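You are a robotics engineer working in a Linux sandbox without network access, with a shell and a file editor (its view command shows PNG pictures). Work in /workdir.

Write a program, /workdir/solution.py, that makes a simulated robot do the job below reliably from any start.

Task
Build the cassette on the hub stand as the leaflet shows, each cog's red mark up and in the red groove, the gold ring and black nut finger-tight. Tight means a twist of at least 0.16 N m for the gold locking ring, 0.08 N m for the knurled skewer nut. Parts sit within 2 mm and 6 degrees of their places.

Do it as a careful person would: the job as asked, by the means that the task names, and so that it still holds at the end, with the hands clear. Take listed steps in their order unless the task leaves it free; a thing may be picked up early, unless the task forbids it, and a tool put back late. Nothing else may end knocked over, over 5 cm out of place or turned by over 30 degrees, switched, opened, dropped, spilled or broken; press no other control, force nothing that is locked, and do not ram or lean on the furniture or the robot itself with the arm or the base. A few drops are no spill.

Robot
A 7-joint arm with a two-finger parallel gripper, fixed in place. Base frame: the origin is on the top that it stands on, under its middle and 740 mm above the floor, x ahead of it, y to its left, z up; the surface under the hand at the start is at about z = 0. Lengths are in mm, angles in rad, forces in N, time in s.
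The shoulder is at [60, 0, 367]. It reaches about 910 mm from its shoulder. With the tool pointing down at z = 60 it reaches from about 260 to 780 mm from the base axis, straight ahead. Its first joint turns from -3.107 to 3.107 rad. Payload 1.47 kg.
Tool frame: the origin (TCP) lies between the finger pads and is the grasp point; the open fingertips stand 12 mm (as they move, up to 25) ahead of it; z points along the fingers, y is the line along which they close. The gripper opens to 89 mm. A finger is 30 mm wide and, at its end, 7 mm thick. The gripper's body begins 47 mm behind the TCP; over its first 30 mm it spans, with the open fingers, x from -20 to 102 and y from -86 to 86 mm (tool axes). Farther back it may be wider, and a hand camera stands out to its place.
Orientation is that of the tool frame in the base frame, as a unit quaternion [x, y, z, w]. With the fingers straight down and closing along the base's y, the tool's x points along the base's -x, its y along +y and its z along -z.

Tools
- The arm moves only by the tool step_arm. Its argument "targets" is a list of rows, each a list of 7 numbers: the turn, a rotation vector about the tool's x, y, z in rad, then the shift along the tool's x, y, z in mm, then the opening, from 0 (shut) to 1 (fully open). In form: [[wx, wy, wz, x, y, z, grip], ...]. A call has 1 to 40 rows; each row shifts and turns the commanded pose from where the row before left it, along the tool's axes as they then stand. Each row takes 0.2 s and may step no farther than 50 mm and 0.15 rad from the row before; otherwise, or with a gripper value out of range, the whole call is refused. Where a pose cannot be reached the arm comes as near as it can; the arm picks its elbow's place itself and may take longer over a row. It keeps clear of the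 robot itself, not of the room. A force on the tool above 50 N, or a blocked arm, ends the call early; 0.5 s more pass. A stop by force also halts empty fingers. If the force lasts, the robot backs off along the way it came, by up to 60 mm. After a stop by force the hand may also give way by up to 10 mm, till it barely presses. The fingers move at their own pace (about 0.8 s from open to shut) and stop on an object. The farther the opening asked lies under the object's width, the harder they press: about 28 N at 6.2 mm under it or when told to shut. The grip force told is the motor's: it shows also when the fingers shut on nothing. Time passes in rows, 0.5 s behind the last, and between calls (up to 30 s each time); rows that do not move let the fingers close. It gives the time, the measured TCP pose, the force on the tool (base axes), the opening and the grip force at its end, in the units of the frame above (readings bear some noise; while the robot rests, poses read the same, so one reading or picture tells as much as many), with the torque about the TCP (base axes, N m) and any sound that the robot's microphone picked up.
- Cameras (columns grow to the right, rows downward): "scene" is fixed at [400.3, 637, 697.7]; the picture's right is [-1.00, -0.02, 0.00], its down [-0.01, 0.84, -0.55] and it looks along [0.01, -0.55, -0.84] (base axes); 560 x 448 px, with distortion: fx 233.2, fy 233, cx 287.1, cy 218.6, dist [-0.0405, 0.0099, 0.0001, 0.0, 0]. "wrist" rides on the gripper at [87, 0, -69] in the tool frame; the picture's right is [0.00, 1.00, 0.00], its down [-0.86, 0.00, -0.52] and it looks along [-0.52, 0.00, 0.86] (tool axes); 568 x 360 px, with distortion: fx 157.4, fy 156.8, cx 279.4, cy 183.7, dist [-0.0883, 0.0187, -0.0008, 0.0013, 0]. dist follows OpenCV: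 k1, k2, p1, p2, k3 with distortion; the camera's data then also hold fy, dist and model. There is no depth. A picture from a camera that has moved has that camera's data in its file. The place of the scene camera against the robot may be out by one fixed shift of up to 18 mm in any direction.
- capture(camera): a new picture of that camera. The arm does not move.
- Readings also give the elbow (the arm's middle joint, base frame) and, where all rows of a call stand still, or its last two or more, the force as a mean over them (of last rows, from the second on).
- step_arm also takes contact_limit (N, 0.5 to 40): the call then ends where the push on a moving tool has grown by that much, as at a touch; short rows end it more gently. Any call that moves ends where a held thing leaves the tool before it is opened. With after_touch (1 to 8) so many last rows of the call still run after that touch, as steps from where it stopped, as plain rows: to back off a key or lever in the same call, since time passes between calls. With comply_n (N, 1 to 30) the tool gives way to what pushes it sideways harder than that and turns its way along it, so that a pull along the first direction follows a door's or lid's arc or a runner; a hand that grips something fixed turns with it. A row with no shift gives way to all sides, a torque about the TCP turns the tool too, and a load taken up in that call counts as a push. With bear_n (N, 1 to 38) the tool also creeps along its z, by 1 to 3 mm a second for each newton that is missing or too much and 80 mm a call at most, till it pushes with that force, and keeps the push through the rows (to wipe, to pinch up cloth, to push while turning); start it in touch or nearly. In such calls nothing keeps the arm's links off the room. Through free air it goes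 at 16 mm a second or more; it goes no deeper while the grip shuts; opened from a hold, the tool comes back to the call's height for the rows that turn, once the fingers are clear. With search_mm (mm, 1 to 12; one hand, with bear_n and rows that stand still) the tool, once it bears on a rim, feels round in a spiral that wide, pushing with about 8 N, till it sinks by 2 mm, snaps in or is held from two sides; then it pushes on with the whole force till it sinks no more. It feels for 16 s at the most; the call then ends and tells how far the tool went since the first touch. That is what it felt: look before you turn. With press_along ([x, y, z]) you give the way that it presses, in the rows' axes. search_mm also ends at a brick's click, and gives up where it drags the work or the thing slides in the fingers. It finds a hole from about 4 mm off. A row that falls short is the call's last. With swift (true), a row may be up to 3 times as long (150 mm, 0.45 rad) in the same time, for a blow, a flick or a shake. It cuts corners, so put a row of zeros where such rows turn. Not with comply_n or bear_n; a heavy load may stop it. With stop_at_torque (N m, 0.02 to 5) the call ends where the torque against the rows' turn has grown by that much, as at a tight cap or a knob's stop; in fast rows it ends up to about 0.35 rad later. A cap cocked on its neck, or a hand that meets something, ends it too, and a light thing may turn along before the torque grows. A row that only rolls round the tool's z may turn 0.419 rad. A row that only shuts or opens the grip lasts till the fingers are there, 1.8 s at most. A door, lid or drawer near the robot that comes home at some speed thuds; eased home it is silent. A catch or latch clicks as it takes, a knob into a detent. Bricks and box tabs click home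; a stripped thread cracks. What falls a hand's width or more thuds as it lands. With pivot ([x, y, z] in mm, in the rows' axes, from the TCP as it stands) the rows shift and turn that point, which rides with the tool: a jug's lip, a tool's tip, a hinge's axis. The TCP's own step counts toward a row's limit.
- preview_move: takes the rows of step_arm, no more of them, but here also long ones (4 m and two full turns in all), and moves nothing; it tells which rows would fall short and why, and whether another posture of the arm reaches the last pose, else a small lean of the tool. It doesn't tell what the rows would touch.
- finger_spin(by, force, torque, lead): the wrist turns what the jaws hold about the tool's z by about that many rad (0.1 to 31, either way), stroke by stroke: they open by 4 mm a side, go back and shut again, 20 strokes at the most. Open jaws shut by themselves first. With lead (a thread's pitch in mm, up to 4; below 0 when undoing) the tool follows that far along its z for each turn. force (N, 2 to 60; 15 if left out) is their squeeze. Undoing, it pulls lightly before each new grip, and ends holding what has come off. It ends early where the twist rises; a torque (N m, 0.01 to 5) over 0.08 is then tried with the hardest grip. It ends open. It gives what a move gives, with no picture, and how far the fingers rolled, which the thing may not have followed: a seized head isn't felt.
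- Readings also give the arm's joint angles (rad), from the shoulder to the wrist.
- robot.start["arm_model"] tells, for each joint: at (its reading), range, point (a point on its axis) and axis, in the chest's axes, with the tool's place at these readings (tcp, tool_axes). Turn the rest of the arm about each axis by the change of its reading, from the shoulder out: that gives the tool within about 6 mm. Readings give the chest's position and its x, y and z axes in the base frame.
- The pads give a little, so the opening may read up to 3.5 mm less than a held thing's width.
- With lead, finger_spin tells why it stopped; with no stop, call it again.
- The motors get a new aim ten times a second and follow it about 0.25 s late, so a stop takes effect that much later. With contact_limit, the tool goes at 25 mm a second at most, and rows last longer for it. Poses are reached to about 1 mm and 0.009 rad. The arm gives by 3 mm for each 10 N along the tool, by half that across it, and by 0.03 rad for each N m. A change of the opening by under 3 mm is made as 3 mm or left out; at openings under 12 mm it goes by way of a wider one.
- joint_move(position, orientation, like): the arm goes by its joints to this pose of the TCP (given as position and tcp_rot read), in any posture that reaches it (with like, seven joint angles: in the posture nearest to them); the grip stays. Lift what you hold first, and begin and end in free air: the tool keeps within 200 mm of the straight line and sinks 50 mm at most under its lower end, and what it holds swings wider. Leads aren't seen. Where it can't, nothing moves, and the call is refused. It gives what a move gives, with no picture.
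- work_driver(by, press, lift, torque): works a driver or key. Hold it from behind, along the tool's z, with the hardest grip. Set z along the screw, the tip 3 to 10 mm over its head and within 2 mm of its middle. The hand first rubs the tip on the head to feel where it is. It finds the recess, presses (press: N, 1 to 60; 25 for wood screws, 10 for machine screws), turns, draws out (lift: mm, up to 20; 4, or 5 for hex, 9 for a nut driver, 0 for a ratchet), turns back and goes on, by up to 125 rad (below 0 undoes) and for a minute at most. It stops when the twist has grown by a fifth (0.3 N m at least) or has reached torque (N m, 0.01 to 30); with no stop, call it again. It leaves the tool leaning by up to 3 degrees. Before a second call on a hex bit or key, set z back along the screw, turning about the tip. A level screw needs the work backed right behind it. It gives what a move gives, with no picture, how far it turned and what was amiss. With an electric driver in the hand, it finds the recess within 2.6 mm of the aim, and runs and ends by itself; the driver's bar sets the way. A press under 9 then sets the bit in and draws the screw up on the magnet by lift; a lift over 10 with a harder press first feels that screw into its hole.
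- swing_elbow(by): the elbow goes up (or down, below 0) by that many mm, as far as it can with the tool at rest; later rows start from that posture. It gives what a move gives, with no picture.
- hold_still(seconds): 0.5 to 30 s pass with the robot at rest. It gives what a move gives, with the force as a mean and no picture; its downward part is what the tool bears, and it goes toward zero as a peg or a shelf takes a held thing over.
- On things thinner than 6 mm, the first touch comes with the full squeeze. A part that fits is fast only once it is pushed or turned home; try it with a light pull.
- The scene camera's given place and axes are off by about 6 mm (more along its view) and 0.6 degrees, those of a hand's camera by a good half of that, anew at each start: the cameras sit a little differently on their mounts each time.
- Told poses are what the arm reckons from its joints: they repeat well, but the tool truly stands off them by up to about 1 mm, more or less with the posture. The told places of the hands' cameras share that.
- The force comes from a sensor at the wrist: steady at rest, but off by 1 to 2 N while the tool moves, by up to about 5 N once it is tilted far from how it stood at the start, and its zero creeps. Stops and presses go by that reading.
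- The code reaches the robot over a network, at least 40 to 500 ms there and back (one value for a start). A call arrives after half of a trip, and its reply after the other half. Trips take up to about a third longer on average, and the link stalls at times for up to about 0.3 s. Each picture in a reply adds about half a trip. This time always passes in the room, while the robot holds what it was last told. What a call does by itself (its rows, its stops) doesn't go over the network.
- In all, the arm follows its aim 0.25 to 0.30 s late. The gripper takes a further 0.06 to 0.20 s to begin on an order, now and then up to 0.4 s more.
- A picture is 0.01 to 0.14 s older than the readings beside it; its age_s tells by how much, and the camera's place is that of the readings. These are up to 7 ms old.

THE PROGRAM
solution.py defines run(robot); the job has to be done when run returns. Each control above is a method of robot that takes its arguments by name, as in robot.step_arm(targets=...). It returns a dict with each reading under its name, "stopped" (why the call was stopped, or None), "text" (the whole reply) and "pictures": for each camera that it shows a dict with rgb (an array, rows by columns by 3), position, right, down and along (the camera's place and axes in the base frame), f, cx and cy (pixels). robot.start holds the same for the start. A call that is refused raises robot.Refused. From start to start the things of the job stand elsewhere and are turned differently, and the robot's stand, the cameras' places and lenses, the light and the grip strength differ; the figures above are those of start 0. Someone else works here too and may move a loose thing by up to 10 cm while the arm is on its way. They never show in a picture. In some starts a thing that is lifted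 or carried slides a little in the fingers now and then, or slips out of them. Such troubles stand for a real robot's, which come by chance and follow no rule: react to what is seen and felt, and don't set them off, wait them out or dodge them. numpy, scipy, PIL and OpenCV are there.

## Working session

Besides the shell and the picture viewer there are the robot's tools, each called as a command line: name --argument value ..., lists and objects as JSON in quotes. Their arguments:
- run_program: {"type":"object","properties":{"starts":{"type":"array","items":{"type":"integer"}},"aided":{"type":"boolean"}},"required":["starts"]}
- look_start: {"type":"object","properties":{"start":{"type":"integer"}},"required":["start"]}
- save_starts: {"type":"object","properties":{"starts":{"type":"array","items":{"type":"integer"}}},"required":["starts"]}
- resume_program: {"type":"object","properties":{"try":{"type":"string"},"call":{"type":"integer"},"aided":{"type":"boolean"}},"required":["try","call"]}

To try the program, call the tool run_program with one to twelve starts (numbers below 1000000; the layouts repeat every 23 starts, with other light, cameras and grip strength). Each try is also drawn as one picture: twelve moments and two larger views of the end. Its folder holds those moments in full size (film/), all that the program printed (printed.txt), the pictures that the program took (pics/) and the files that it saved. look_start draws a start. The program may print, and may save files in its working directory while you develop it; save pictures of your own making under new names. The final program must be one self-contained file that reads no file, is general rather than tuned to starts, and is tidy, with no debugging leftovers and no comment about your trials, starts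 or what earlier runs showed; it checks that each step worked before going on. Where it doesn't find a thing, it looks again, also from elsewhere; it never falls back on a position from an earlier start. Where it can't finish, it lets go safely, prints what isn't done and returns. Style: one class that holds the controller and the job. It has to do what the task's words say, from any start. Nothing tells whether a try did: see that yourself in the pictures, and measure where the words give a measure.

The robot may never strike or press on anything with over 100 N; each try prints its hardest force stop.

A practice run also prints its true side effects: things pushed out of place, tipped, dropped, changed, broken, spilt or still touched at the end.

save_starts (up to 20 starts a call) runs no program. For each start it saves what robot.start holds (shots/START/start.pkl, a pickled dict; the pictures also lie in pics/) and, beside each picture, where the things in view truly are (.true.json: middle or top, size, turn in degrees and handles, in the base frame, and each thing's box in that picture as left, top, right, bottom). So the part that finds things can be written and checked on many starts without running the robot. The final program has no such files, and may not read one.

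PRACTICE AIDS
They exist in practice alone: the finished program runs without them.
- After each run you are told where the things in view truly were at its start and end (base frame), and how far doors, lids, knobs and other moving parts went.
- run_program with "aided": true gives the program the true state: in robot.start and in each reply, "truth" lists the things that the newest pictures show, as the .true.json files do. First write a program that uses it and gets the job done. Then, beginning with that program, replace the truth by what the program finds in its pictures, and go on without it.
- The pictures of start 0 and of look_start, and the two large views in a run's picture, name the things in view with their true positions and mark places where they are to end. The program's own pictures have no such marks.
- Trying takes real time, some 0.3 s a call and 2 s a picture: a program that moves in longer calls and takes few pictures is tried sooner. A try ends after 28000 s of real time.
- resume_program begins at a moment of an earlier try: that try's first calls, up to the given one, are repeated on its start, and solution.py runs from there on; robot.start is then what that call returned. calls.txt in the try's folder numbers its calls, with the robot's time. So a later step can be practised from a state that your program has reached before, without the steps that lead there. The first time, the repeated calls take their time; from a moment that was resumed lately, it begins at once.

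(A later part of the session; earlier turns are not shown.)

```bash
cd /workdir && sed -n 420,800p solution.py
```

```text
        holes = at_height(HUB, 118) + spokes(16) * 26.3
        seen = in_sight(view, holes)
        for z in (122, 135, 148, RIM):
            crossing = holes + (view.at - holes) * (z - 118) / (view.at[2] - 118)
            seen &= norm((crossing - HUB)[:, :2]) > 22
        holes = holes[seen]
        if len(holes) < 4:
            return []
        spots = detail(channel(view, 1), 0.7)
        tries = holes + grid(reach, 0.4)
        tries = tries[np.minimum(sample(spots, view, tries), 0.15).mean(1).argmax()] + grid(1.5, 0.15)
        value = sample(spots, view, tries)
        weight = np.maximum(value - 0.6 * value.max(0), 1e-9)[..., None]
        found = project(view, (weight * tries).sum(0) / weight.sum(0))
        return [pair for pair, peak in zip(zip(holes, found), value.max(0)) if peak > 0.02]

    def adjust(self, pictures):
        """Fit the camera's mount and the board's pose to the pegs and spoke holes seen."""
        fit = self.fit
        for peg_reach, hole_reach in ((18, 0), (4, 6), (1.5, 1.5)):
            marks = []
            for picture in pictures:
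                view = make_view(picture, fit)
                pairs = [(peg, project(view, self.spot_disc(view, channel(view, 0), peg, 15.7, peg_reach)))
                         for peg in PEGS + Z / 2 if in_sight(view, peg + spokes(12) * (17 + peg_reach)).all()
                         and view.at[2] - peg[2] > 0.7 * norm(view.at - peg)]
                if hole_reach and view.at[2] > CLEAR:
                    pairs += self.spot_spoke_holes(view, hole_reach)
                if pairs:
                    marks.append((picture, *map(np.array, zip(*pairs))))

            def misses(trial):
                return np.concatenate([trial[:3] / 40, trial[3:6] * 12] + [
                    (project(make_view(picture, trial), places) - pixels).ravel()
                    for picture, places, pixels in marks])

            fit = least_squares(misses, fit, loss="soft_l1", f_scale=0.3, x_scale="jac").x
        left = abs(misses(fit))
        return fit, len(left) > 60 and np.median(left) < 0.3

    def survey(self):
        """Find the board, then measure it and the hand camera closely."""
        start = self.robot.start["pictures"]
        found = max(self.spot_board(start[name], name == "wrist") for name in ("scene", "wrist"))
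        for bearing in (0, 35, -35, 70, -70):
            if found[0] < 6:
                self.set_frame(np.zeros(9))
                self.jump(rot(Z, bearing) @ vec(520, 0, 380), down(bearing))
                found = max(self.spot_board(self.picture(name), name == "wrist") for name in ("scene", "wrist"))
            if found[0] < 6:
                continue
            self.set_frame(np.r_[np.zeros(6), found[1:]])
            self.jump(vec(0, 60, 320), down(-90))
            self.glide((vec(0, 110, 240), down(-90), 45))
            pictures = [self.picture()]
            found = self.spot_board(pictures[0], True)
            if found[0] < 6:
                continue
            self.set_frame(np.r_[np.zeros(6), found[1:]])
            for *way, yaw in (((0, 190, 228), -10), ((0, 190, 228), 70),
                              ((0, 60, 215), (0, 20, 110), 70), ((0, 40, 110), 0)):
                self.glide(*((vec(*place), down(yaw), 45) for place in way))
                pictures.append(self.picture())
            fit, sound = self.adjust(pictures)
            if sound:
                self.set_frame(fit)
                return
            self.glide((at_height(self.p, 320), self.axes, 45))
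            found = (0,)
        raise RuntimeError("the kit was not found")

    @staticmethod
    def board_move(first, view):
        """Shift and turn (x, y, yaw) of the board between two views."""
        places = vec(0, 120, BOARD_TOP) + grid(306, 3)[:, 0]
        near = box_distance([*HOLDERS, (0, 300, 330, 170, 0, 0)], places).min(0) < 12
        stand = (box_distance(FIXTURES[1], places)[0] < 12) & (places[:, 1] < 175)
        places = places[in_sight(first, places) & (ground(places, 8) > 0) & (stand | ~near)]
        move = None
        for sigma in (5, 2.5, 1):
            was, image = sample(detail(channel(first, 0), sigma), first, places), detail(channel(view, 0), sigma)
            if move is None:
                shifts = grid(110, 10)
                move = shifts[(sample(image, view, places[::9] + shifts) @ was[::9]).argmax(), 0]
            move = least_squares(lambda m: sample(image, view, places @ rot(Z, -m[2]) + at_height(m, 0)) - was,
                                 move, loss="cauchy", f_scale=0.02, x_scale="jac", xtol=1e-3).x
        return move

    def track(self):
        """Look over the board and follow it if it has been moved."""
        for _ in range(3):
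            self.jump(LOOKOUT, down(-90))
            self.grip(FULL_OPENING)
            view = self.look()
            self.first_view = self.first_view or view
            x, y, yaw = self.board_move(self.first_view, view)
            moved = np.hypot(x, y) + 4 * abs(yaw)
            if moved > 1:
                self.set_frame(self.fit + [0, 0, 0, 0, 0, 0, *self.board @ (x, y, yaw)])
            if moved < 8:
                self.jump(LOOKOUT, down(0))
                return
        raise RuntimeError("the board is not where it was")

    # ---------------------------------------------------------------- handling

    def hold(self, middle, axes):
        """Note how the part lies in the fingers, which have centred it between them."""
        self.held_at = (middle - self.p) @ self.axes * [1, 0, 1]
        self.held_axes = self.aim[1].T @ axes

    def over_hub(self, x, y, z, axes=FLAT):
        """Tool pose that puts the held part at this pose against the hub's axis."""
        tool = axes @ self.held_axes.T
        return HUB + [x, y, z] - tool @ self.held_at, tool

    def part(self):
        """Where the held part is, against the hub's axis."""
        return self.p + self.axes @ self.held_at - HUB

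    def holding(self):
        return self.gap - self.opening > (3.5 if self.opening else 0.7)

    def crowding(self, part, place, axes):
        """By how many mm the open hand at this pose comes too near what stands on the bench."""
        half = part.width / 2 + 5
        hand = np.array([(x, side * y, z) for side in (1, -1) for xs, ys, z in (
            ((-15, 0, 15), (half, half + 8), fingertip(2 * half)), ((-15, 15), (half + 14,), 8),
            ((-20, 20), (half + 38,), -30), ((-20, 0, 20), (min(half + 58, 86),), -42),
            ((-24, 24), (0, 45), -47), ((50, 80, 108), (0, 18), -60), ((-55,), (0, 22), -82), ((-32, 32), (48,), -82))
            for x in xs for y in ys]) @ axes.T + place
        hand[:, 2] = np.maximum(hand[:, 2], ground(part.middle))
        boxes = np.array(FIXTURES + [(*cog.middle[:2], cog.width / 2, 2, 0, cog.middle[2] + cog.width / 2)
                                     for cog in self.left if cog.racked])
        boxes = boxes[norm(boxes[:, :2] - part.middle[:2]) > 4]
        margin = np.where(norm(hand - part.middle) > 65, 8, 3)
        return ((margin - box_distance(boxes, hand)) * (boxes[:, 5:] > hand[:, 2])).max(1, initial=0).sum()

    def edge_grasp(self, part):
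        """Tool pose that takes a lying part by its edges, clear of other things, and its turn on the part."""
        grasps = []
        corners = np.array([(x, y * part.width, fingertip(part.width)) for x in (-15, 15) for y in (-0.6, 0.6)])
        stances = product(range(-18, 28, 3), (0, 5, -5, 10, -10))
        if lies_flush(part):
            # The fingertips ride over so low an edge; only their corners get a hold on it.
            stances = [(lean, (-15 if part.teeth else -12.5) * np.sign(lean)) for lean in (-21, -15, 15, 21, 27)]
        for spin, (lean, shift) in product(wrap(90 + np.linspace(0, 360, part.teeth or 36, endpoint=False)), stances):
            axes = part.axes @ down(spin) @ rot(Y, lean)
            place = part.middle - axes @ [shift, 0, part.depth]
            tips = place + corners @ axes.T
            sunk = max(0, *(ground(tips) - tips[:, 2]))
            place = place + sunk * Z
            yaw, last_yaw = heading(axes[:, 0]), abs(spin) if part.teeth else 0
            cost = (abs(lean - part.lean) / 5 + (shift / 5) ** 2 + (abs(yaw) + last_yaw / 2) / 70
                    + 30 * abs(axes[2, 1]) + 20 * (last_yaw > 145 or abs(yaw) > 172)
                    + 8 * max(0, sunk + part.depth - corners[0, 2])
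                    + 15 * sum(abs(wrap(yaw - barred)) < 25 for barred in part.barred))
            grasps.append((cost + self.crowding(part, place, axes), yaw, place, axes, spin))
        for _, yaw, place, axes, spin in sorted(grasps, key=lambda grasp: grasp[0]):
            joints = self.posture(place + 25 * Z, axes)
            if joints[3] > 0.7 and abs(joints[6]) < WRIST_END and (abs(yaw) < 90 or joints[6] * yaw < 0):
                return place, axes, spin
        raise RuntimeError("it lies out of reach")

    def inward(self, place, z):
        """A place at this height over another, drawn in to where it is within easy reach."""
        beyond = norm((self.origin + self.board @ place - 60 * X)[:2]) + z / 3 - 760
        return vec(min(place[0] - max(beyond, 0), 170), place[1], z)

    def reach_over(self, part, place, axes):
        """Come to rest at a pose above a part, by a way that clears the hub and the racks."""
        start, start_axes = self.aim
        if not part.lost:
            height = CLEAR if max(start[1], place[1]) > 85 or abs(axes[1, 0]) > 0.5 else 110
            self.arrive((self.inward(place, height), axes, 45), (place, axes, 45))
            return
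        self.glide((self.inward(start, 270), start_axes, 45))
        self.jump(self.inward(place, 270), axes)
        if self.feel(place, axes, 10, 5):
            part.barred.append(heading(axes[:, 0]))
            raise RuntimeError("the hand met something on its way down")
        self.arrive((place, axes, 45))

    def take(self, part, place, axes, thickness, spare):
        """Lower the open fingers round a part, to within spare of this place, and shut them."""
        touched = self.feel(place, axes, 4, 4)
        if touched and norm(self.p - place) > spare:
            raise RuntimeError("the fingers met something beside it")
        if touched:
            self.glide((self.p + (fingertip(thickness) - fingertip(self.gap)) * Z, axes, 4))
        elif part.kind == "cog" and not part.racked:
            self.settle(place, axes)
        while part.lost and self.opening > max(thickness + 3, 20):
            self.grip(self.opening - 3.2)
        self.grip(max(thickness - 7, 0))
        if not self.holding() or abs(self.gap - thickness) > 2.5:
            self.grip(min(self.gap + 12, FULL_OPENING))
            raise RuntimeError("the fingers did not get it")
        self.way_back = [(*self.aim, 40)]

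    def carry(self, *legs):
        self.way_back += legs[:2]
        self.glide(*legs)
        self.way_back += legs[2:]

    def prop_up(self, part, place, axes):
        """Nip a cog that lies flush, which gives but a frail hold, and lay it on an empty peg."""
        self.feel(place - 5 * Z, axes, 3, 3)
        if norm(self.p - place) > 9:
            raise RuntimeError("the fingers met something beside it")
        while self.opening > part.width + 4:
            self.grip(self.opening - 3.8)
        self.glide((self.p + 3 * Z, axes, 4))
        self.feel(place - 5 * Z, axes, 1, 3)
        self.grip(part.width - 2)
        place, turned = self.p, rot(Z, -heading(axes[:, 0])) @ axes
        peg = PEGS[2] - turned @ ((part.middle - place) @ axes * [1, 0, 1])
        self.glide((place + 6 * Z, axes, 1.5), (place + 30 * Z, axes, 6), (self.inward(place, CLEAR), axes, 20),
                   (at_height(peg, CLEAR), turned, 20), (peg + 15 * Z, turned, 20))
        self.feel(peg, turned, 2, 2)
        self.grip(part.width + 8)

    def fetch_lying(self, part):
        """Take a lying part by its edges and bring it over the skewer."""
        place, axes, spin = self.edge_grasp(part)
        self.opening = min(part.width + 11, FULL_OPENING)
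        self.reach_over(part, place + 22 * Z, axes)
        if part.teeth and lies_flush(part):
            self.prop_up(part, place, axes)
            raise RuntimeError("it has to be taken anew")
        self.take(part, place - 5 * lies_flush(part) * Z, axes, part.width, 6)
        self.hold(part.middle, part.axes @ rot(Z, 0 if part.teeth else spin))
        place, yaw = self.aim[0], heading(axes[:, 0])
        lifted = place + 30 * Z if place[1] < 85 and abs(yaw) < 30 else self.inward(place, CLEAR)
        over, last_axes = self.over_hub(0, 0, 218 + part.foot)
        self.carry((place + 9 * Z, axes, 2.3), (place + 30 * Z, axes, 11), (lifted, axes, 45),
                   (at_height((lifted + 3 * over) / 4, over[2]), rot(Z, -yaw) @ axes, 45), (over, last_axes, 30))

    def fetch_racked(self, part):
        """Pinch an upright cog by its faces, turn it mark up and bring it over the skewer."""
        distance = norm(at_height(self.origin + self.board @ part.middle, 0))
        axes = part.axes @ part.home_axes.T @ rot(Y, -np.interp(distance, (300, 345), (5, 15))) @ down(0)
        place = part.middle - axes[:, 2] * (50 if part.teeth > 18 else 49)
        up = np.cross(axes[:, 1], np.cross(Z, axes[:, 1]))
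        up /= norm(up)
        self.opening = 8 + 12 * up[2] ** 3
        self.reach_over(part, place + (part.width / 2 - 15) * up, axes)
        if up[2] < 0.96:
            # It leans on its neighbour: lift it off by its top edge to make room for a finger.
            foot, swing = part.middle - up * part.width / 2, rot(np.cross(up, Z), 15)
            self.feel(place + (part.width / 2 - 36) * up, axes, 2, 2)
            self.glide((foot + swing @ (self.p - foot), swing @ axes, 4))
            part.middle, place = (foot + swing @ (point - foot) for point in (part.middle, place))
            part.axes, axes, up = swing @ part.axes, swing @ axes, swing @ up
        self.take(part, place, axes, 2, part.width / 2 - 31)
        self.hold(part.middle, part.axes)
        place, side = self.aim[0], np.sign(place[0])
        self.carry((place + 30 * up, axes, 15), (at_height(place + 30 * up, 250), axes, 40), *(
            (*self.over_hub(*middle, rot(Y, -10) @ rot(X, pitch) @ down(yaw) @ self.held_axes), 45)
            for middle, pitch, yaw in (((side * 115, -90, 235), 15, -50), ((side * 25, -65, 255), 50, -115))),
            (*self.over_hub(0, 0, 222), 45))
        self.jump(*self.over_hub(0, 0, 212))

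    def rise(self, z):
        """Lift the held part to this height, gently, since it may bind on the hub."""
        self.aim = (self.p, self.aim[1])
        for _ in range(4):
            if not self.feel(self.p + max(z - self.part()[2], 1) * Z, self.aim[1], 3, 6):
                return
        raise RuntimeError("it is stuck on the hub")

    def put_back(self, part):
        """Return the held part to where it was taken from."""
        if norm(self.part()[:2]) < 30:
            self.rise(SKEWER_TOP + 8 + part.foot)
        (start, axes, _), (lifted, _, _), *legs = self.way_back
        place, up = part.middle - axes @ (self.held_at * [1, 0, 1]), (lifted - start) / norm(lifted - start)
        self.way_back = []
        self.arrive(*((at, turned, 30) for at, turned, _ in legs[::-1]), (place + 30 * up, axes, 30))
        if self.feel(place, axes, 3, 3) and part.racked and norm(self.p - place) > 9:
            self.search(4)
        self.grip(min(self.gap + 10, FULL_OPENING))
        self.glide((place + (25 + part.racked * part.width / 3) * up, axes, 20))

    def withdraw(self):
        """Bring the empty hand away from the work, fingers down."""
        place, axes = self.aim
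        if axes[2, 2] < -0.5:
            clear = (self.inward(place, CLEAR), axes, 40)
            if self.follow([(place + 30 * Z, axes, 20), clear]):
                self.glide(clear)
            return
        swung = rot(Z, -8) @ axes
        self.glide((place - 48 * axes[:, 2] - 20 * X, swung, 15), (vec(-50, 60, 220), swung, 45))
        self.jump(LOOKOUT, down(-90))

    # ---------------------------------------------------------------- mounting

    def feel_centre(self, z, play):
        """Touch the skewer with three sides of the part's hole; give how far off the hole was."""
        self.glide((*self.over_hub(0, 0, z), 16))
        touches = []
        for way in spokes(3, 90):
            legs = [(*self.over_hub(*way[:2] * reach, z), step) for reach, step in ((play - 6.5, 5), (play + 9, 1.8))]
            if not self.follow(legs, contact_limit=2.5) or not self.holding():
                raise RuntimeError("its hole is not round the skewer")
            touches.append(self.part()[:2])
        touches = np.array(touches)
        offset = at_height(np.linalg.solve(np.c_[2 * touches, np.ones(3)], norm(touches) ** 2), 0)
        if abs(norm(touches[0] - offset[:2]) - play) > 2.5:
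            raise RuntimeError("its hole is not round the skewer")
        self.held_at = self.held_at - offset @ self.axes
        return offset

    def feel_depth(self, part):
        """Set an edge-held part off-centre on the rim to learn how deep it sits in the fingers."""
        x, y, _ = -2.4 * self.axes[:, 1]
        rest = RIM + part.foot
        self.glide((*self.over_hub(x, y, self.part()[2]), 10), (*self.over_hub(x, y, rest + 7), 5))
        if not self.feel(*self.over_hub(x, y, rest - 7), 1.5, 2.5):
            raise RuntimeError("it did not meet the hub")
        if self.p[2] - fingertip(self.gap) < part.under + 2.8:
            raise RuntimeError("it sits too deep in the fingers")
        self.held_at = self.held_at + (rest - self.part()[2]) * self.axes[2]

    def search(self, reach):
        """Let the robot feel round for the hole while it bears on the rim."""
        self.send([self.row()] * 2, bear_n=4, search_mm=reach, press_along=(-self.axes[2]).tolist())
        self.aim = (self.p, self.axes)

    def mount_spacer(self, part):
        """Set the spacer off-centre on the rim, so that it tips, and draw it against the hub."""
        for _ in range(2):
            self.feel_centre(181, 15.2)
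            self.feel_depth(part)
            self.glide((*self.over_hub(0, 2.4, RIM + 5), 5), (*self.over_hub(-2.3, 2.4, RIM + 5), 5),
                       (*self.over_hub(-2.3, 2.4, RIM - 0.3), 2.7))
            z = self.part()[2] - 2
            self.glide((*self.over_hub(-2.3, -2.6, z), 1))
            y = self.part()[1] + 0.4
            self.glide((*self.over_hub(-2.3, y, z), 5), (*self.over_hub(3, y, z), 1.2))
            x, y, _ = self.part()
            if abs(x) < 1.3 and abs(y) < 1.3 and self.holding():
                level = rot(Y, 6)
                self.glide((*self.over_hub(x + 1.2, y, z - 2, level), 0.6),
                           (*self.over_hub(x - 0.3, y, z - 2.5, level), 1))
                self.feel(*self.over_hub(x - 0.3, y, SEAT - 2, level), 3, 2.5)
                if self.part()[2] < RIM - 0.5:
                    return
            self.rise(RIM + 9)
        raise RuntimeError("it does not go on")

    def sink(self, rest):
        """Lower the cog where it is; give how far it went under its resting height on the rim."""
        self.feel(self.p - 45 * Z, self.aim[1], 1.5 if self.part()[2] > rest - 2.8 else 4, 3)
        return rest - self.part()[2]

    def hub_twist(self):
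        return self.twist + np.cross(self.p - HUB, self.force)[2] / 1000

    def engage(self, part, axes):
        """Press, search and twist a cog into the splines; tell whether they have taken it."""
        rest, deep = RIM + part.foot, 6 if part.racked else 2.8
        self.glide((*self.over_hub(0, 0, max(self.part()[2], rest + 4), axes), 10),
                   (*self.over_hub(0, 0, rest + 4, axes), 8))
        slack = self.hub_twist()
        if not self.feel(*self.over_hub(0, 0, rest - 5, axes), 1.2, 3) or self.part()[2] < rest - 2.8:
            return self.sink(rest) > 2.8
        self.search(3)
        if norm(self.part()[:2]) > 3.5:
            return False
        if self.sink(rest) > deep:
            return True
        x, y, z = self.part()
        for twist in (1.5, 3, 4.5, 6, 3, 0, -1.5, -3, -4.5, -6):
            self.glide((*self.over_hub(x, y, z - 1.7, axes @ rot(Z, twist)), 1))
            load = self.hub_twist() - slack
            if abs(load) > 0.18:
                self.glide((*self.over_hub(x, y, z - 1.7, axes @ rot(Z, twist + 1.5 * np.sign(load))), 1))
                return self.sink(rest) > (deep if part.teeth > 18 else 2.8)
            if self.part()[2] < z - 1.2 and self.sink(rest) > deep:
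```

```bash
cd /workdir && sed -n 800,1145p solution.py
```

```text
            if self.part()[2] < z - 1.2 and self.sink(rest) > deep:
                return True
        return False

    def mount_cog(self, part):
        """Centre the cog by touch and find the splines."""
        height = 183 if part.racked else 180 + part.foot
        for attempt, turn in enumerate((0, 0, 5, -5)):
            offset = self.feel_centre(height, 14.5)
            if norm(offset) > 2.9:
                x, y, _ = offset + self.feel_centre(height, 14.5)
                if part.racked and attempt == 0:
                    # A cog that has slid aside in the pinch has turned about the pads.
                    self.held_axes = self.held_axes @ rot(Z, np.degrees((x + 0.09 * y) / (15 + part.width / 3.3)))
            if not part.racked:
                self.feel_depth(part)
            if self.engage(part, rot(X, -4 if part.racked and part.teeth == 16 else 0) @ rot(Z, turn)):
                return
            self.rise(RIM + part.foot + 8)
        raise RuntimeError("it does not go on")

    def mount_ring(self, part):
        self.feel_centre(186, 9)
        self.glide((*self.over_hub(0, 0, 186), 10), (*self.over_hub(0, 0, 181), 5))
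        if not self.feel(*self.over_hub(0, 0, 163), 1.5, 3):
            raise RuntimeError("it did not meet the hub")

    def mount_nut(self, part):
        rest = SKEWER_TOP + part.foot
        self.arrive((*self.over_hub(0, 0, rest + 8), 12))
        self.feel(*self.over_hub(0, 0, rest - 18), 1.5, 2.5)
        if abs(self.part()[2] - (rest - 8)) > 1.5:
            self.search(7)
        place, axes = self.p, self.aim[1]
        for way in (X, -X):
            if not self.feel(place + 6 * way + Z, axes, 1.5, 2.5):
                raise RuntimeError("it is not on the skewer")
        self.glide((place, axes, 2))

    def mount(self, part):
        """Bring a part onto the hub; take it anew when it slips out or sits badly in the fingers."""
        for _ in range(6):
            try:
                if self.holding() and self.way_back:
                    self.put_back(part)
                self.withdraw()
                self.track()
                if part.lost:
                    self.find(part)
                (self.fetch_racked if part.racked else self.fetch_lying)(part)
                getattr(self, "mount_" + part.kind)(part)
                if self.holding():
                    return
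            except RuntimeError as trouble:
                print(f"Trouble with {part.name}: {trouble}")
            self.aim = (self.p, self.axes)
            self.grip(self.opening)
            part.lost = True
        raise RuntimeError(f"{part.name} could not be fitted")

    def let_go(self, part):
        self.way_back = []
        if part.racked:
            self.opening = 8
            place, axes = self.aim
            self.glide(*[(place + 4 * Z, axes, 4)] * 3)
        else:
            self.grip(min(self.gap + 8, FULL_OPENING))

    def press_home(self, part):
        """Press a cog down with the fingertips; give the tool's height at the touch."""
        if part.racked:
            self.withdraw()
            self.jump(at_height(HUB, CLEAR), down(0))
        else:
            self.glide((self.aim[0] + 14 * Z, self.aim[1], 14))
        self.grip(40)
        top, tips = part.under + STACK_PITCH, fingertip(self.opening)
        self.arrive((at_height(HUB, max(top, RIM - 3) + 9 + tips), down(0), 20))
        for limit in (3, 6, 10):
            if self.feel(at_height(HUB, top - 6 + tips), down(0), 1, limit) and abs(self.p[2] - tips - top) < 2:
                return self.p[2]
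        raise RuntimeError("the stack has not the right height")

    def roll(self, turn, pitch=0.0):
        """Rows that roll the tool by this many rad and advance it along a thread."""
        count = max(1, int(np.ceil(abs(turn) / 0.41)))
        feed = pitch * turn / (2 * np.pi)
        place, axes = self.aim
        self.aim = (place + feed * axes[:, 2], axes @ rot(Z, np.degrees(turn)))
        return [self.row(Z * turn / count, Z * feed / count)] * count

    def stroke(self, part, torque):
        """Grip the part and turn it as far as the wrist goes; tell whether it took more than this torque."""
        slack = self.twist
        self.grip(part.width - 7)
        loose, firm = 9, 0
        while self.holding() and self.joints[6] < WRIST_END - 0.3:
            if loose > 5:
                self.send(self.roll(WRIST_END - self.joints[6], THREAD_PITCH), stop_at_torque=torque)
                loose, firm = 0, 0
            elif self.send(self.roll(0.12, THREAD_PITCH) + [self.row()]):
                break
            share = (self.twist - slack) / torque
            loose, firm = loose + (share < 0.7), firm + (share > 1.1)
            if share > 1.55 or firm > 2:
                return True
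        return False

    def screw(self, part, torque, height, lowest):
        """Run the part between the open fingers down its thread until it is tight in two grips."""
        self.arrive((at_height(HUB, height), down(0), 5))
        back, was_tight = -np.pi / 2, False
        for _ in range(18):
            self.opening = part.width + 10
            self.send([self.row()] + self.roll(back))
            self.settle(at_height(HUB, max(height, lowest)), down(heading(self.axes[:, 0])))
            start = self.joints[6]
            tight = self.stroke(part, torque)
            if tight and was_tight:
                return
            if not self.holding():
                height, lowest = height - 0.5, lowest - 0.5
            height -= THREAD_PITCH * (self.joints[6] - start) / (2 * np.pi)
            back, was_tight = max(-WRIST_END - self.joints[6], -2 if tight else -6), tight
        raise RuntimeError(f"{part.name} does not get tight")

    def finish(self, part):
        """Let a mounted part go, seat or tighten it, and bring the hand clear."""
        self.let_go(part)
        if part.kind == "cog" and part.teeth <= 18:
            self.floor = self.press_home(part)
        elif part.kind == "ring":
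            self.screw(part, RING_TORQUE, self.floor + 3, self.floor + 1.1)
            self.let_go(part)
        elif part.kind == "nut":
            self.screw(part, NUT_TORQUE, 209, 204)
            self.let_go(part)

    # ------------------------------------------------------------ loose parts

    @staticmethod
    def spot_nut(views):
        """Places of small dark things that stand on wood, the likeliest first."""
        places = bench_places(2, 10)
        total, count = 0, 0.3
        for view in views:
            red, blue = (blur(channel(view, k), 0.8) for k in (0, 2))
            around, warmth = (np.sort([sample(image, view, places + ray * 22) for ray in spokes(12)], 0)
                              for image in (red, red - blue))
            within = np.max([sample(red, view, places + ray * 5) for ray in spokes(6)], 0)
            seen = in_sight(view, places)
            wood = warmth[3] > np.median(warmth[6][seen & (ground(places) > 0)]) - 0.12
            for z, radius in ((20, 45), (50, 40), (85, 40), (SEAT + 4, 76), (170, 30)):
                crossing = places + (view.at - places) * (z - 20) / (view.at[2] - 20)
                seen &= norm((crossing - HUB)[..., :2]) > radius
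            total, count = total + (around[2] - within) * seen * wood, count + seen
        return best_places(places, total / count * (box_distance(FIXTURES[2:], places).min(0) > 4), 0.15, 21)

    @staticmethod
    def measure_nut(view, middle):
        """Middle of the nut's outline near this place, and whether that is a black blob on wood."""
        wood = blur(3.5 * channel(view, 0) - 2.5 * channel(view, 2), 0.8)
        sight = (view.at - middle) / norm(view.at - middle)
        rays = Rotation.align_vectors([sight], [Z])[0].apply(spokes(48))
        tries = at_height(middle, BOARD_TOP + 10) + grid(24, 1)
        contrast = (np.sort(sample(wood, view, tries + rays * 15))[:, 12]
                    - np.sort(sample(wood, view, tries + rays * 7))[:, 40])
        middle, reach = tries[contrast.argmax(), 0], np.arange(5, 19, 0.1)
        for _ in range(3):
            profile = sample(wood, view, middle + rays[:, None] * reach[:, None])
            radius = reach[gaussian_filter1d(profile, 6, axis=1, order=1, mode="nearest").argmax(1)]
            fit = least_squares(lambda shift: spokes(48)[:24, :2] @ shift - (radius[:24] - radius[24:]) / 2,
                                [0, 0], loss="soft_l1", f_scale=0.2)
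            middle = middle + fit.x @ rays[[0, 12]]
        sight = (middle - view.at) / (middle - view.at)[2]
        for z in (STAND_TOP, BOARD_TOP, 0):
            middle = middle + sight * (z + 10 - middle[2])
            if ground(middle - 5 * sight, 4.5) >= z:
                break
        room = box_distance(HOLDERS, middle).min()
        plain = room > 15 and abs(box_distance(FIXTURES[0], middle)[0]) > 12
        return middle, room > 4 and contrast.max() > (0.15 if plain else 0.55) and 9 < np.median(radius) < 13

    @staticmethod
    def outline(part, views, poses):
        """How well the hole, rim and teeth of a part show at poses (x, y, z, tilt about x, about y).

        Gives the scores, the axes of the poses and, as complex numbers, the phases of the teeth.
        """
        axes = Rotation.from_euler("XY", poses[:, 3:], degrees=True).as_matrix()
        middles, radius, hole = poses[:, None, :3], part.width / 2, 12.2 if part.kind == "ring" else 17.3
        rays = spokes(4 * part.teeth or 24) @ axes.transpose(0, 2, 1)
        few = rays[:, ::rays.shape[1] // 24]
        score, phase = 0, np.zeros(len(poses))
        for view in views:
            image = tint(view)
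            through, inner, outer, beyond = (sample(image, view, middles + few * r) for r in (
                hole - 1.7, hole + 1.6, radius - (6.5 if part.teeth else 1.5), radius + 1.7))
            seen = in_sight(view, middles + few * radius)
            steps = np.tanh(np.abs([through - inner, outer - beyond, outer - np.roll(outer, 1, 1)]) / 0.3)
            score = score + ((steps[0] + steps[1] - steps[2]) * seen).mean(1)
            if part.teeth:
                flanks = (middles + rays * (radius - 3)).reshape(len(poses), part.teeth, 4, 3)
                shades = (sample(image, view, flanks) * in_sight(view, flanks[:, :, :1])).mean(1)
                ripple = shades[:, :2] - shades[:, 2:]
                score = score + 2 * np.tanh(norm(ripple) / 0.3)
                phase = phase + (ripple * ((outer - beyond) * seen).mean(1, keepdims=True).conj()).real @ [1, 1j]
        return score / len(views), axes, phase

    def spot_round(self, part, views):
        """Places where a spacer, a cog or the ring may lie, the likeliest first."""
        places = bench_places(3, part.foot + 4)
        score = self.outline(part, views, np.pad(places.reshape(-1, 3), ((0, 0), (0, 2))))[0]
        for other in self.left:
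            if other is not part and not other.racked:
                score *= norm(places - other.middle).ravel() > 18
        return best_places(places, score.reshape(places.shape[:2]), 0.5, 15)

    def fit_pose(self, part, views, guess, spread):
        """Score, middle and axes of the best pose near a guess; on a cog the x axis runs through a tooth."""
        random, guess, spread = np.random.default_rng(0), vec(*guess), vec(*spread)
        poses = guess + random.uniform(-1, 1, (15000, 5)) * spread
        scale = vec(1, 1, 1, 115 / part.width, 115 / part.width)
        for size in np.geomspace(4, 0.15, 14):
            poses = np.clip(poses, guess - 1.5 * spread, guess + 1.5 * spread)
            slope = np.sqrt(1 - np.prod(np.cos(np.radians(poses[:, 3:])), 1) ** 2)
            poses[:, 2] = np.maximum(poses[:, 2], ground(poses, -10) - 1)
            raised = poses + np.outer(slope * part.width / 2, [0, 0, 1, 0, 0])
            score, axes, phase = self.outline(part, views, raised)
            order = np.argsort(-score)[:int(10 + 40 * size)]
            poses = np.r_[poses[order], poses[random.choice(order, 1200)] + random.normal(0, size * scale, (1200, 5))]
        best = order[0]
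        return score[best], raised[best, :3], axes[best] @ rot(Z, np.angle(phase[best], True) / max(part.teeth, 1))

    @staticmethod
    def orient_cog(part, views, middle, axes):
        """Axes of a cog by its red mark; where that is hidden, those nearest to how it stood."""
        choices = np.array([axes @ rot(X, flip) @ rot(Z, (tooth + 0.5) * 360 / part.teeth)
                            for flip in (0, 180) for tooth in range(part.teeth)])
        marks, shown = middle - 20.5 * choices[:, :, 1], 0
        for view in views:
            red = sample(blur(channel(view, 0) - channel(view, 1), 0.8), view, marks)
            facing = choices[:, :, 2] @ (view.at - middle) > 0.3 * norm(view.at - middle)
            shown = shown + np.maximum(red - np.median(red) - 0.07, 0) * facing * in_sight(view, marks)
        axes = choices[(shown + 0.01 * (choices * part.home_axes).sum((1, 2))).argmax()]
        if not shown.any() and abs(axes[2, 2]) > 0.8:
            raise RuntimeError("it lies on its face")
        return axes

    def locate(self, part, near):
        """Look at a ring-shaped part from three sides and note its pose; tell whether it is there."""
        views, in_rack = [], part.teeth > 14 and abs(near[0] - part.home[0]) < 30
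        for yaw in (-80, 0, 80):
            y, z = (20, 125) if near[1] < 140 else (min(near[1], 250) + min(yaw, 0), 215)
            self.glide((self.inward(vec(max(near[0], -200), y, 0), z), down(yaw), 45))
            self.grip(FULL_OPENING)
            views.append(self.look())
        self.glide((self.inward(self.p, CLEAR), down(0), 45))
        if in_rack:
            score, middle, axes = self.fit_pose(part, views, (near[0], near[1] + 20, 20, 75, 0), (25, 65, 10, 85, 8))
            # Upright in its slot, a cog is seen nearly edge on and shows less well.
            shown, *pose = self.fit_pose(part, views, (*part.home[:2], BOARD_TOP, 90, 0), (5, 1.5, 0.7, 1.3, 0))
            if 1.5 * shown > score:
                score, middle, axes = 1.5 * shown, *pose
        else:
            score, middle, axes = self.fit_pose(part, views, (*near, 0, 0), (12, 12, 12, 25, 25))
        slope = norm(axes[:2, 2])
        if score < (1.35 if part.teeth and slope < 0.6 else 0.95) or any(
                other is not part and norm(other.middle - middle) < 3 for other in self.left):
            return False
        part.axes = self.orient_cog(part, views, middle, axes) if part.teeth else axes
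        part.racked = part.teeth > 14 and slope > 0.6
        on_peg = not part.racked and norm(middle - part.home) < 4
        if slope < 0.11 or on_peg:
            part.axes, slope = Rotation.align_vectors([Z], [part.axes[:, 2]])[0].as_matrix() @ part.axes, 0
        resting = ground(middle) + part.foot + slope * part.width / 2
        if part.racked:
            part.middle = middle
        elif part.width > 80:
            raise RuntimeError("it lies flat and is too wide for the fingers")
        elif on_peg:
            part.middle = part.home
        else:
            part.middle, part.lean = at_height(middle, resting if middle[2] < resting + 4 else middle[2]), 0
        return True

    def locate_nut(self, part, near):
        """Look at the nut closely and note its place; tell whether it is there."""
        part.middle = near
        place, axes, _ = self.edge_grasp(part)
        self.opening = part.width + 11
        self.reach_over(part, place + 48 * Z, axes)
        part.middle, sound = self.measure_nut(self.look(), near)
        self.withdraw()
        return sound

    def find(self, part):
        """Look for a part whose place is not known."""
        self.jump(LOOKOUT, down(-90))
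        if part.teeth > 14 and self.locate(part, part.home):
            return
        views = []
        x, y = VIEWPOINTS[part.misses % len(VIEWPOINTS)]
        for side in (1, -1):
            self.glide((self.inward(vec(side * x, y, 0), 260), down(-90), 45))
            views.append(self.look())
        if part.kind == "nut":
            found = any(self.locate_nut(part, near) for near in self.spot_nut(views)[:4])
        else:
            found = any(self.locate(part, near) for near in self.spot_round(part, views)[:3])
        if not found:
            part.misses += 1
            raise RuntimeError("it is not in sight")

    # -------------------------------------------------------------------- job

    def stand_down(self):
        """Set down what the fingers hold, or else just let it go, and bring the hand clear."""
        self.aim = (self.p, self.axes)
        with suppress(RuntimeError, self.robot.Refused):
            if self.holding() and self.way_back:
                self.put_back(self.left[0])
        with suppress(RuntimeError, self.robot.Refused):
            if self.holding():
                self.grip(min(self.gap + 8, FULL_OPENING))
            self.withdraw()

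    def build(self):
        try:
            self.survey()
            while self.left:
                self.mount(self.left[0])
                self.finish(self.left[0])
                self.left.pop(0)
        except (RuntimeError, self.robot.Refused) as trouble:
            print(f"Stopped: {trouble}. Not done:", ", ".join(part.name for part in self.left))
        self.stand_down()


def run(robot):
    CassetteBuilder(robot).build()
```

run_program --starts '[163,164,165,166,167,168,169,170,171,172,173,174]' --aided false

```text
start 163: the simulator could not run this start; take another

start 164: the simulator could not run this start; take another

start 165: the simulator could not run this start; take another

start 166: the simulator could not run this start; take another

start 167: the program ran to its end; ended at 379 s after 199 calls; force stops 0; side effects: none; picture: runs/057_start167/film.png
truly, at the start (base frame, mm): cog spacer middle [299.0, -97.0, 24.0], turned -5.0 degrees; thirty two tooth cog middle [758.0, 117.0, 78.0], turned 175.0 degrees; cog spacer middle [377.0, -104.0, 24.0], turned -5.0 degrees; twenty eight tooth cog middle [349.0, 151.0, 70.0], turned 175.0 degrees; cog spacer middle [455.0, -110.0, 24.0], turned -5.0 degrees; twenty four tooth cog middle [754.0, 70.0, 62.0], turned 175.0 degrees; cog spacer middle [532.0, -117.0, 24.0], turned -5.0 degrees; twenty one tooth cog middle [345.0, 105.0, 56.0], turned 175.0 degrees; cog spacer middle [610.0, -123.0, 24.0], turned -5.0 degrees; eighteen tooth cog middle [341.0, 58.0, 50.0], turned 175.0 degrees; cog spacer middle [688.0, -130.0, 24.0], turned -5.0 degrees; sixteen tooth cog middle [750.0, 24.0, 46.0], turned 175.0 degrees; cog spacer middle [766.0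, -136.0, 24.0], turned -5.0 degrees; fourteen tooth cog middle [738.0, -53.0, 21.0], turned -30.0 degrees; twelve tooth cog middle [340.0, -20.0, 22.0], turned 35.0 degrees; gold locking ring middle [444.0, -39.0, 25.0], turned -5.0 degrees
truly, at the end (base frame, mm): thirty two tooth cog middle [699.0, -44.0, 22.0], turned -117.0 degrees; cog spacer middle [377.0, -104.0, 24.0], turned -5.0 degrees; twenty eight tooth cog middle [349.0, 151.0, 70.0], turned 175.0 degrees; cog spacer middle [455.0, -110.0, 24.0], turned -5.0 degrees; twenty four tooth cog middle [754.0, 70.0, 62.0], turned 175.0 degrees; cog spacer middle [532.0, -117.0, 24.0], turned -5.0 degrees; twenty one tooth cog middle [345.0, 105.0, 56.0], turned 175.0 degrees; cog spacer middle [610.0, -123.0, 24.0], turned -5.0 degrees; eighteen tooth cog middle [341.0, 58.0, 50.0], turned 175.0 degrees; cog spacer middle [688.0, -130.0, 24.0], turned -5.0 degrees; sixteen tooth cog middle [750.0, 25.0, 46.0], turned 175.0 degrees; cog spacer middle [766.0, -136.0, 24.0], turned -5.0 degrees; fourteen tooth cog middle [736.0, -58.0, 22.0], turned -27.0 degrees; twelve tooth cog middle [340.0, -20.0, 22.0], turned 35.0 degrees; gold locking ring middle [444.0, -39.0, 25.0], turned -5.0 degrees; knurled skewer nut middle [621.0, -178.0, 10.0], turned -88.0 degrees
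Trouble with the 32-tooth cog: stopped in row 33: the held thing left the tool; the commanded pose is now the measured one
Trouble with the 32-tooth cog: it lies on its face
Trouble with the 32-tooth cog: it lies on its face
Trouble with the 32-tooth cog: it lies on its face
Trouble with the 32-tooth cog: it lies on its face
Trouble with the 32-tooth cog: it lies on its face
Stopped: the 32-tooth cog could not be fitted. Not done: the 32-tooth cog, spacer 2, the 28-tooth cog, spacer 3, the 24-tooth cog, spacer 4, the 21-tooth cog, spacer 5, the 18-tooth cog, spacer 6, the 16-tooth cog, spacer 7, the 14-tooth cog, the 12-tooth cog, the gold ring, the skewer nut

start 168: the simulator could not run this start; take another

start 169: the simulator could not run this start; take another

start 170: the simulator could not run this start; take another

start 171: the program ran to its end; ended at 539 s after 231 calls; force stops 0; side effects: none; picture: runs/057_start171/film.png
truly, at the start (base frame, mm): cog spacer middle [328.0, -63.0, 24.0], turned 3.0 degrees; thirty two tooth cog middle [753.0, 213.0, 78.0], turned -177.0 degrees; cog spacer middle [406.0, -58.0, 24.0], turned 3.0 degrees; twenty eight tooth cog middle [343.0, 190.0, 70.0], turned -177.0 degrees; cog spacer middle [484.0, -54.0, 24.0], turned 3.0 degrees; twenty four tooth cog middle [755.0, 166.0, 62.0], turned -177.0 degrees; cog spacer middle [562.0, -50.0, 24.0], turned 3.0 degrees; twenty one tooth cog middle [346.0, 143.0, 56.0], turned -177.0 degrees; cog spacer middle [640.0, -46.0, 24.0], turned 3.0 degrees; eighteen tooth cog middle [348.0, 96.0, 50.0], turned -177.0 degrees; cog spacer middle [717.0, -41.0, 24.0], turned 3.0 degrees; sixteen tooth cog middle [758.0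, 119.0, 46.0], turned -177.0 degrees; cog spacer middle [795.0, -37.0, 24.0], turned 3.0 degrees; fourteen tooth cog middle [757.0, 41.0, 21.0], turned -22.0 degrees; twelve tooth cog middle [358.0, 19.0, 22.0], turned 43.0 degrees; gold locking ring middle [463.0, 15.0, 25.0], turned 3.0 degrees
truly, at the end (base frame, mm): thirty two tooth cog middle [551.0, 142.0, 130.0], turned 3.0 degrees; twenty eight tooth cog middle [551.0, 142.0, 135.0], turned 3.0 degrees; twenty four tooth cog middle [551.0, 142.0, 139.0], turned 3.0 degrees; twenty one tooth cog middle [551.0, 142.0, 144.0], turned 3.0 degrees; eighteen tooth cog middle [552.0, 141.0, 163.0], turned 1.0 degrees; cog spacer middle [718.0, -41.0, 24.0], turned 3.0 degrees; sixteen tooth cog middle [758.0, 119.0, 46.0], turned -177.0 degrees; cog spacer middle [795.0, -37.0, 24.0], turned 3.0 degrees; fourteen tooth cog middle [757.0, 41.0, 21.0], turned -22.0 degrees; twelve tooth cog middle [358.0, 19.0, 22.0], turned 43.0 degrees; gold locking ring middle [463.0, 15.0, 25.0], turned 3.0 degrees; knurled skewer nut middle [442.0, 96.0, 22.0], turned 127.0 degrees; hub stand middle [551.0, 142.0, 101.0], turned 3.0 degrees; cassette board middle [555.0, 72.0, 14.0], turned 3.0 degrees; rusty bearing middle [339.0, 265.0, 24.0], turned -177.0 degrees; cassette leaflet middle [593.0, 447.0, 133.0], turned 7.0 degrees
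Stopped: the stack has not the right height. Not done: the 18-tooth cog, spacer 6, the 16-tooth cog, spacer 7, the 14-tooth cog, the 12-tooth cog, the gold ring, the skewer nut

start 172: the simulator could not run this start; take another

start 173: the simulator could not run this start; take another

start 174: the simulator could not run this start; take another
```

View /workdir/runs/057_start167/film.png

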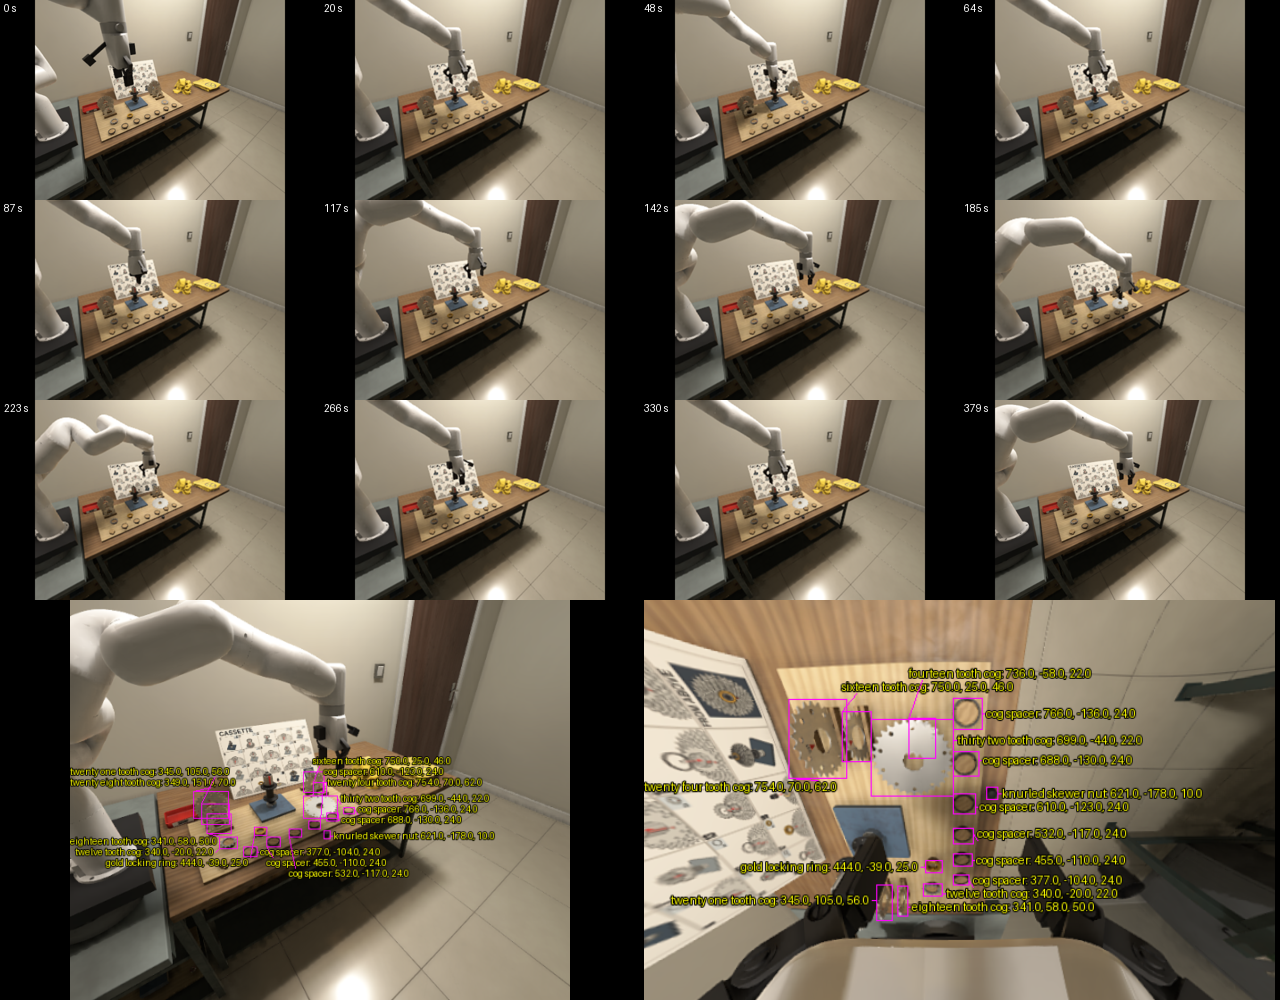

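View /workdir/runs/057_start171/film.png

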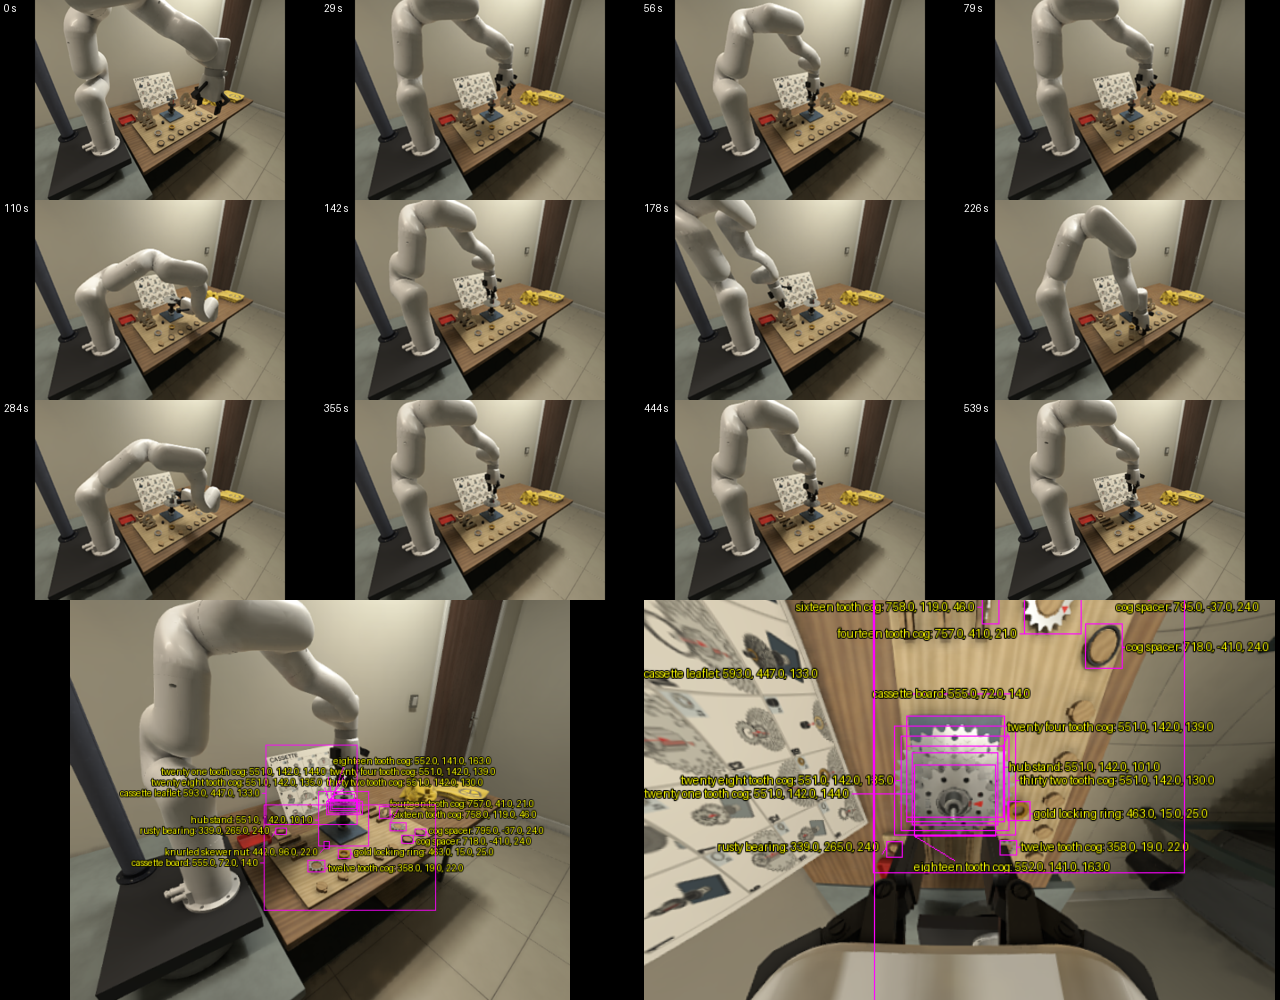

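```bash
cd /workdir && uptime && df -h . /tmp && free -g && ps aux --sort=-%mem | head -8 && ls runs | tail -20 && ls runs/057_start171 runs/057_start167 && du -sh runs
```

```text
 19:12:35 up 22:17,  0 users,  load average: 0.06, 0.05, 0.07
Filesystem      Size  Used Avail Use% Mounted on
/dev/vda        252G   21G   61G  26% /
/dev/vda        252G   21G   61G  26% /
               total        used        free      shared  buff/cache   available
Mem:               3           0           3           0           0           3
Swap:              0           0           0
USER       PID %CPU %MEM    VSZ   RSS TTY      STAT START   TIME COMMAND
root         1  0.4  0.3  67764 15556 ?        S<Ll Jan03   6:15 /process_api --firecracker-init --addr 0.0.0.0:2024 --max-ws-buffer-size 32768 --block-local-connections --log-vsock-port 5002 --control-vsock-port 5001 --listen-vsock-port 2024 --tcp-readiness-only --auth-required
agent      800  0.0  0.1   6080  5148 ?        Ss   Jan03   0:00 bash /dev/fd/3
agent    12244  0.0  0.1   7112  4232 ?        R    19:12   0:00 ps aux --sort=-%mem
agent    12237  0.0  0.0   6080  3312 ?        S    19:12   0:00 bash /dev/fd/3
agent    12245  0.0  0.0   7696  3224 ?        S    19:12   0:00 head -8
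agent    12238  0.0  0.0   5820  2824 ?        S    19:12   0:00 bash /dev/fd/3
054_start154
054_start155
054_start156
054_start157
054_start158
054_start162
055_start156
056_start160
057_start163
057_start164
057_start165
057_start166
057_start167
057_start168
057_start169
057_start170
057_start171
057_start172
057_start173
057_start174
runs/057_start167:
calls.txt
film
film.png
pics
printed.txt
solution.py

runs/057_start171:
calls.txt
film
film.png
pics
printed.txt
solution.py
20G	runs
```

```bash
cd /workdir && tail -42 runs/057_start171/calls.txt | cut -c1-330; ls -la runs/057_start163 runs/057_start164; cat runs/057_start163/* 2>/dev/null | head -5 | cut -c1-200
```

```text
190 443.9 s step_arm
191 446.1 s step_arm
192 448.2 s step_arm
193 450.2 s step_arm
194 451.5 s step_arm
195 453.3 s step_arm
196 455.9 s joint_move
197 457.8 s step_arm
198 458.1 s capture
199 461.4 s joint_move
200 464.4 s step_arm
201 467.5 s step_arm
202 469.4 s step_arm
203 477.4 s step_arm
204 479.1 s joint_move
205 480.4 s step_arm
206 482.7 s step_arm
207 485.4 s step_arm
208 489.3 s step_arm
209 490.4 s step_arm
210 493.0 s step_arm
211 495.9 s step_arm
212 498.9 s step_arm
213 500.6 s step_arm
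214 503.2 s step_arm
215 510.2 s step_arm
216 511.5 s step_arm
217 513.1 s step_arm
218 514.4 s step_arm
219 515.8 s step_arm
220 517.2 s step_arm
221 518.6 s step_arm
222 520.2 s step_arm
223 522.4 s step_arm
224 524.8 s joint_move
225 527.4 s joint_move
226 529.0 s step_arm
227 530.5 s step_arm
228 533.0 s step_arm
229 535.0 s step_arm
230 537.4 s step_arm
231 539.0 s step_arm
runs/057_start163:
total 88
drwxr-xr-x   4 agent agent  4096 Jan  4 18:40 .
drwxr-xr-x 180 agent agent  4096 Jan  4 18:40 ..
drwxr-xr-x   2 agent agent 20480 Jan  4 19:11 .link
drwxr-xr-x   2 agent agent  4096 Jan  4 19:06 pics
-rw-r--r--   1 agent agent     0 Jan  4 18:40 printed.txt
-rw-r--r--   1 agent agent 56136 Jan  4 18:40 solution.py

runs/057_start164:
total 88
drwxr-xr-x   4 agent agent  4096 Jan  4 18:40 .
drwxr-xr-x 180 agent agent  4096 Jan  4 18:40 ..
drwxr-xr-x   2 agent agent 20480 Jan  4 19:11 .link
drwxr-xr-x   2 agent agent  4096 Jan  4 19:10 pics
-rw-r--r--   1 agent agent     0 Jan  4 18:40 printed.txt
-rw-r--r--   1 agent agent 56136 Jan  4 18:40 solution.py
"""Build a bicycle cassette on the hub stand.

All places are in the frame of the kit's board: the origin lies on the table under the
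middle spacer peg, x runs along the row of pegs, y points to the hub and z is up.
Lengths are in mm and angles in degrees unless a name says otherwise.
```

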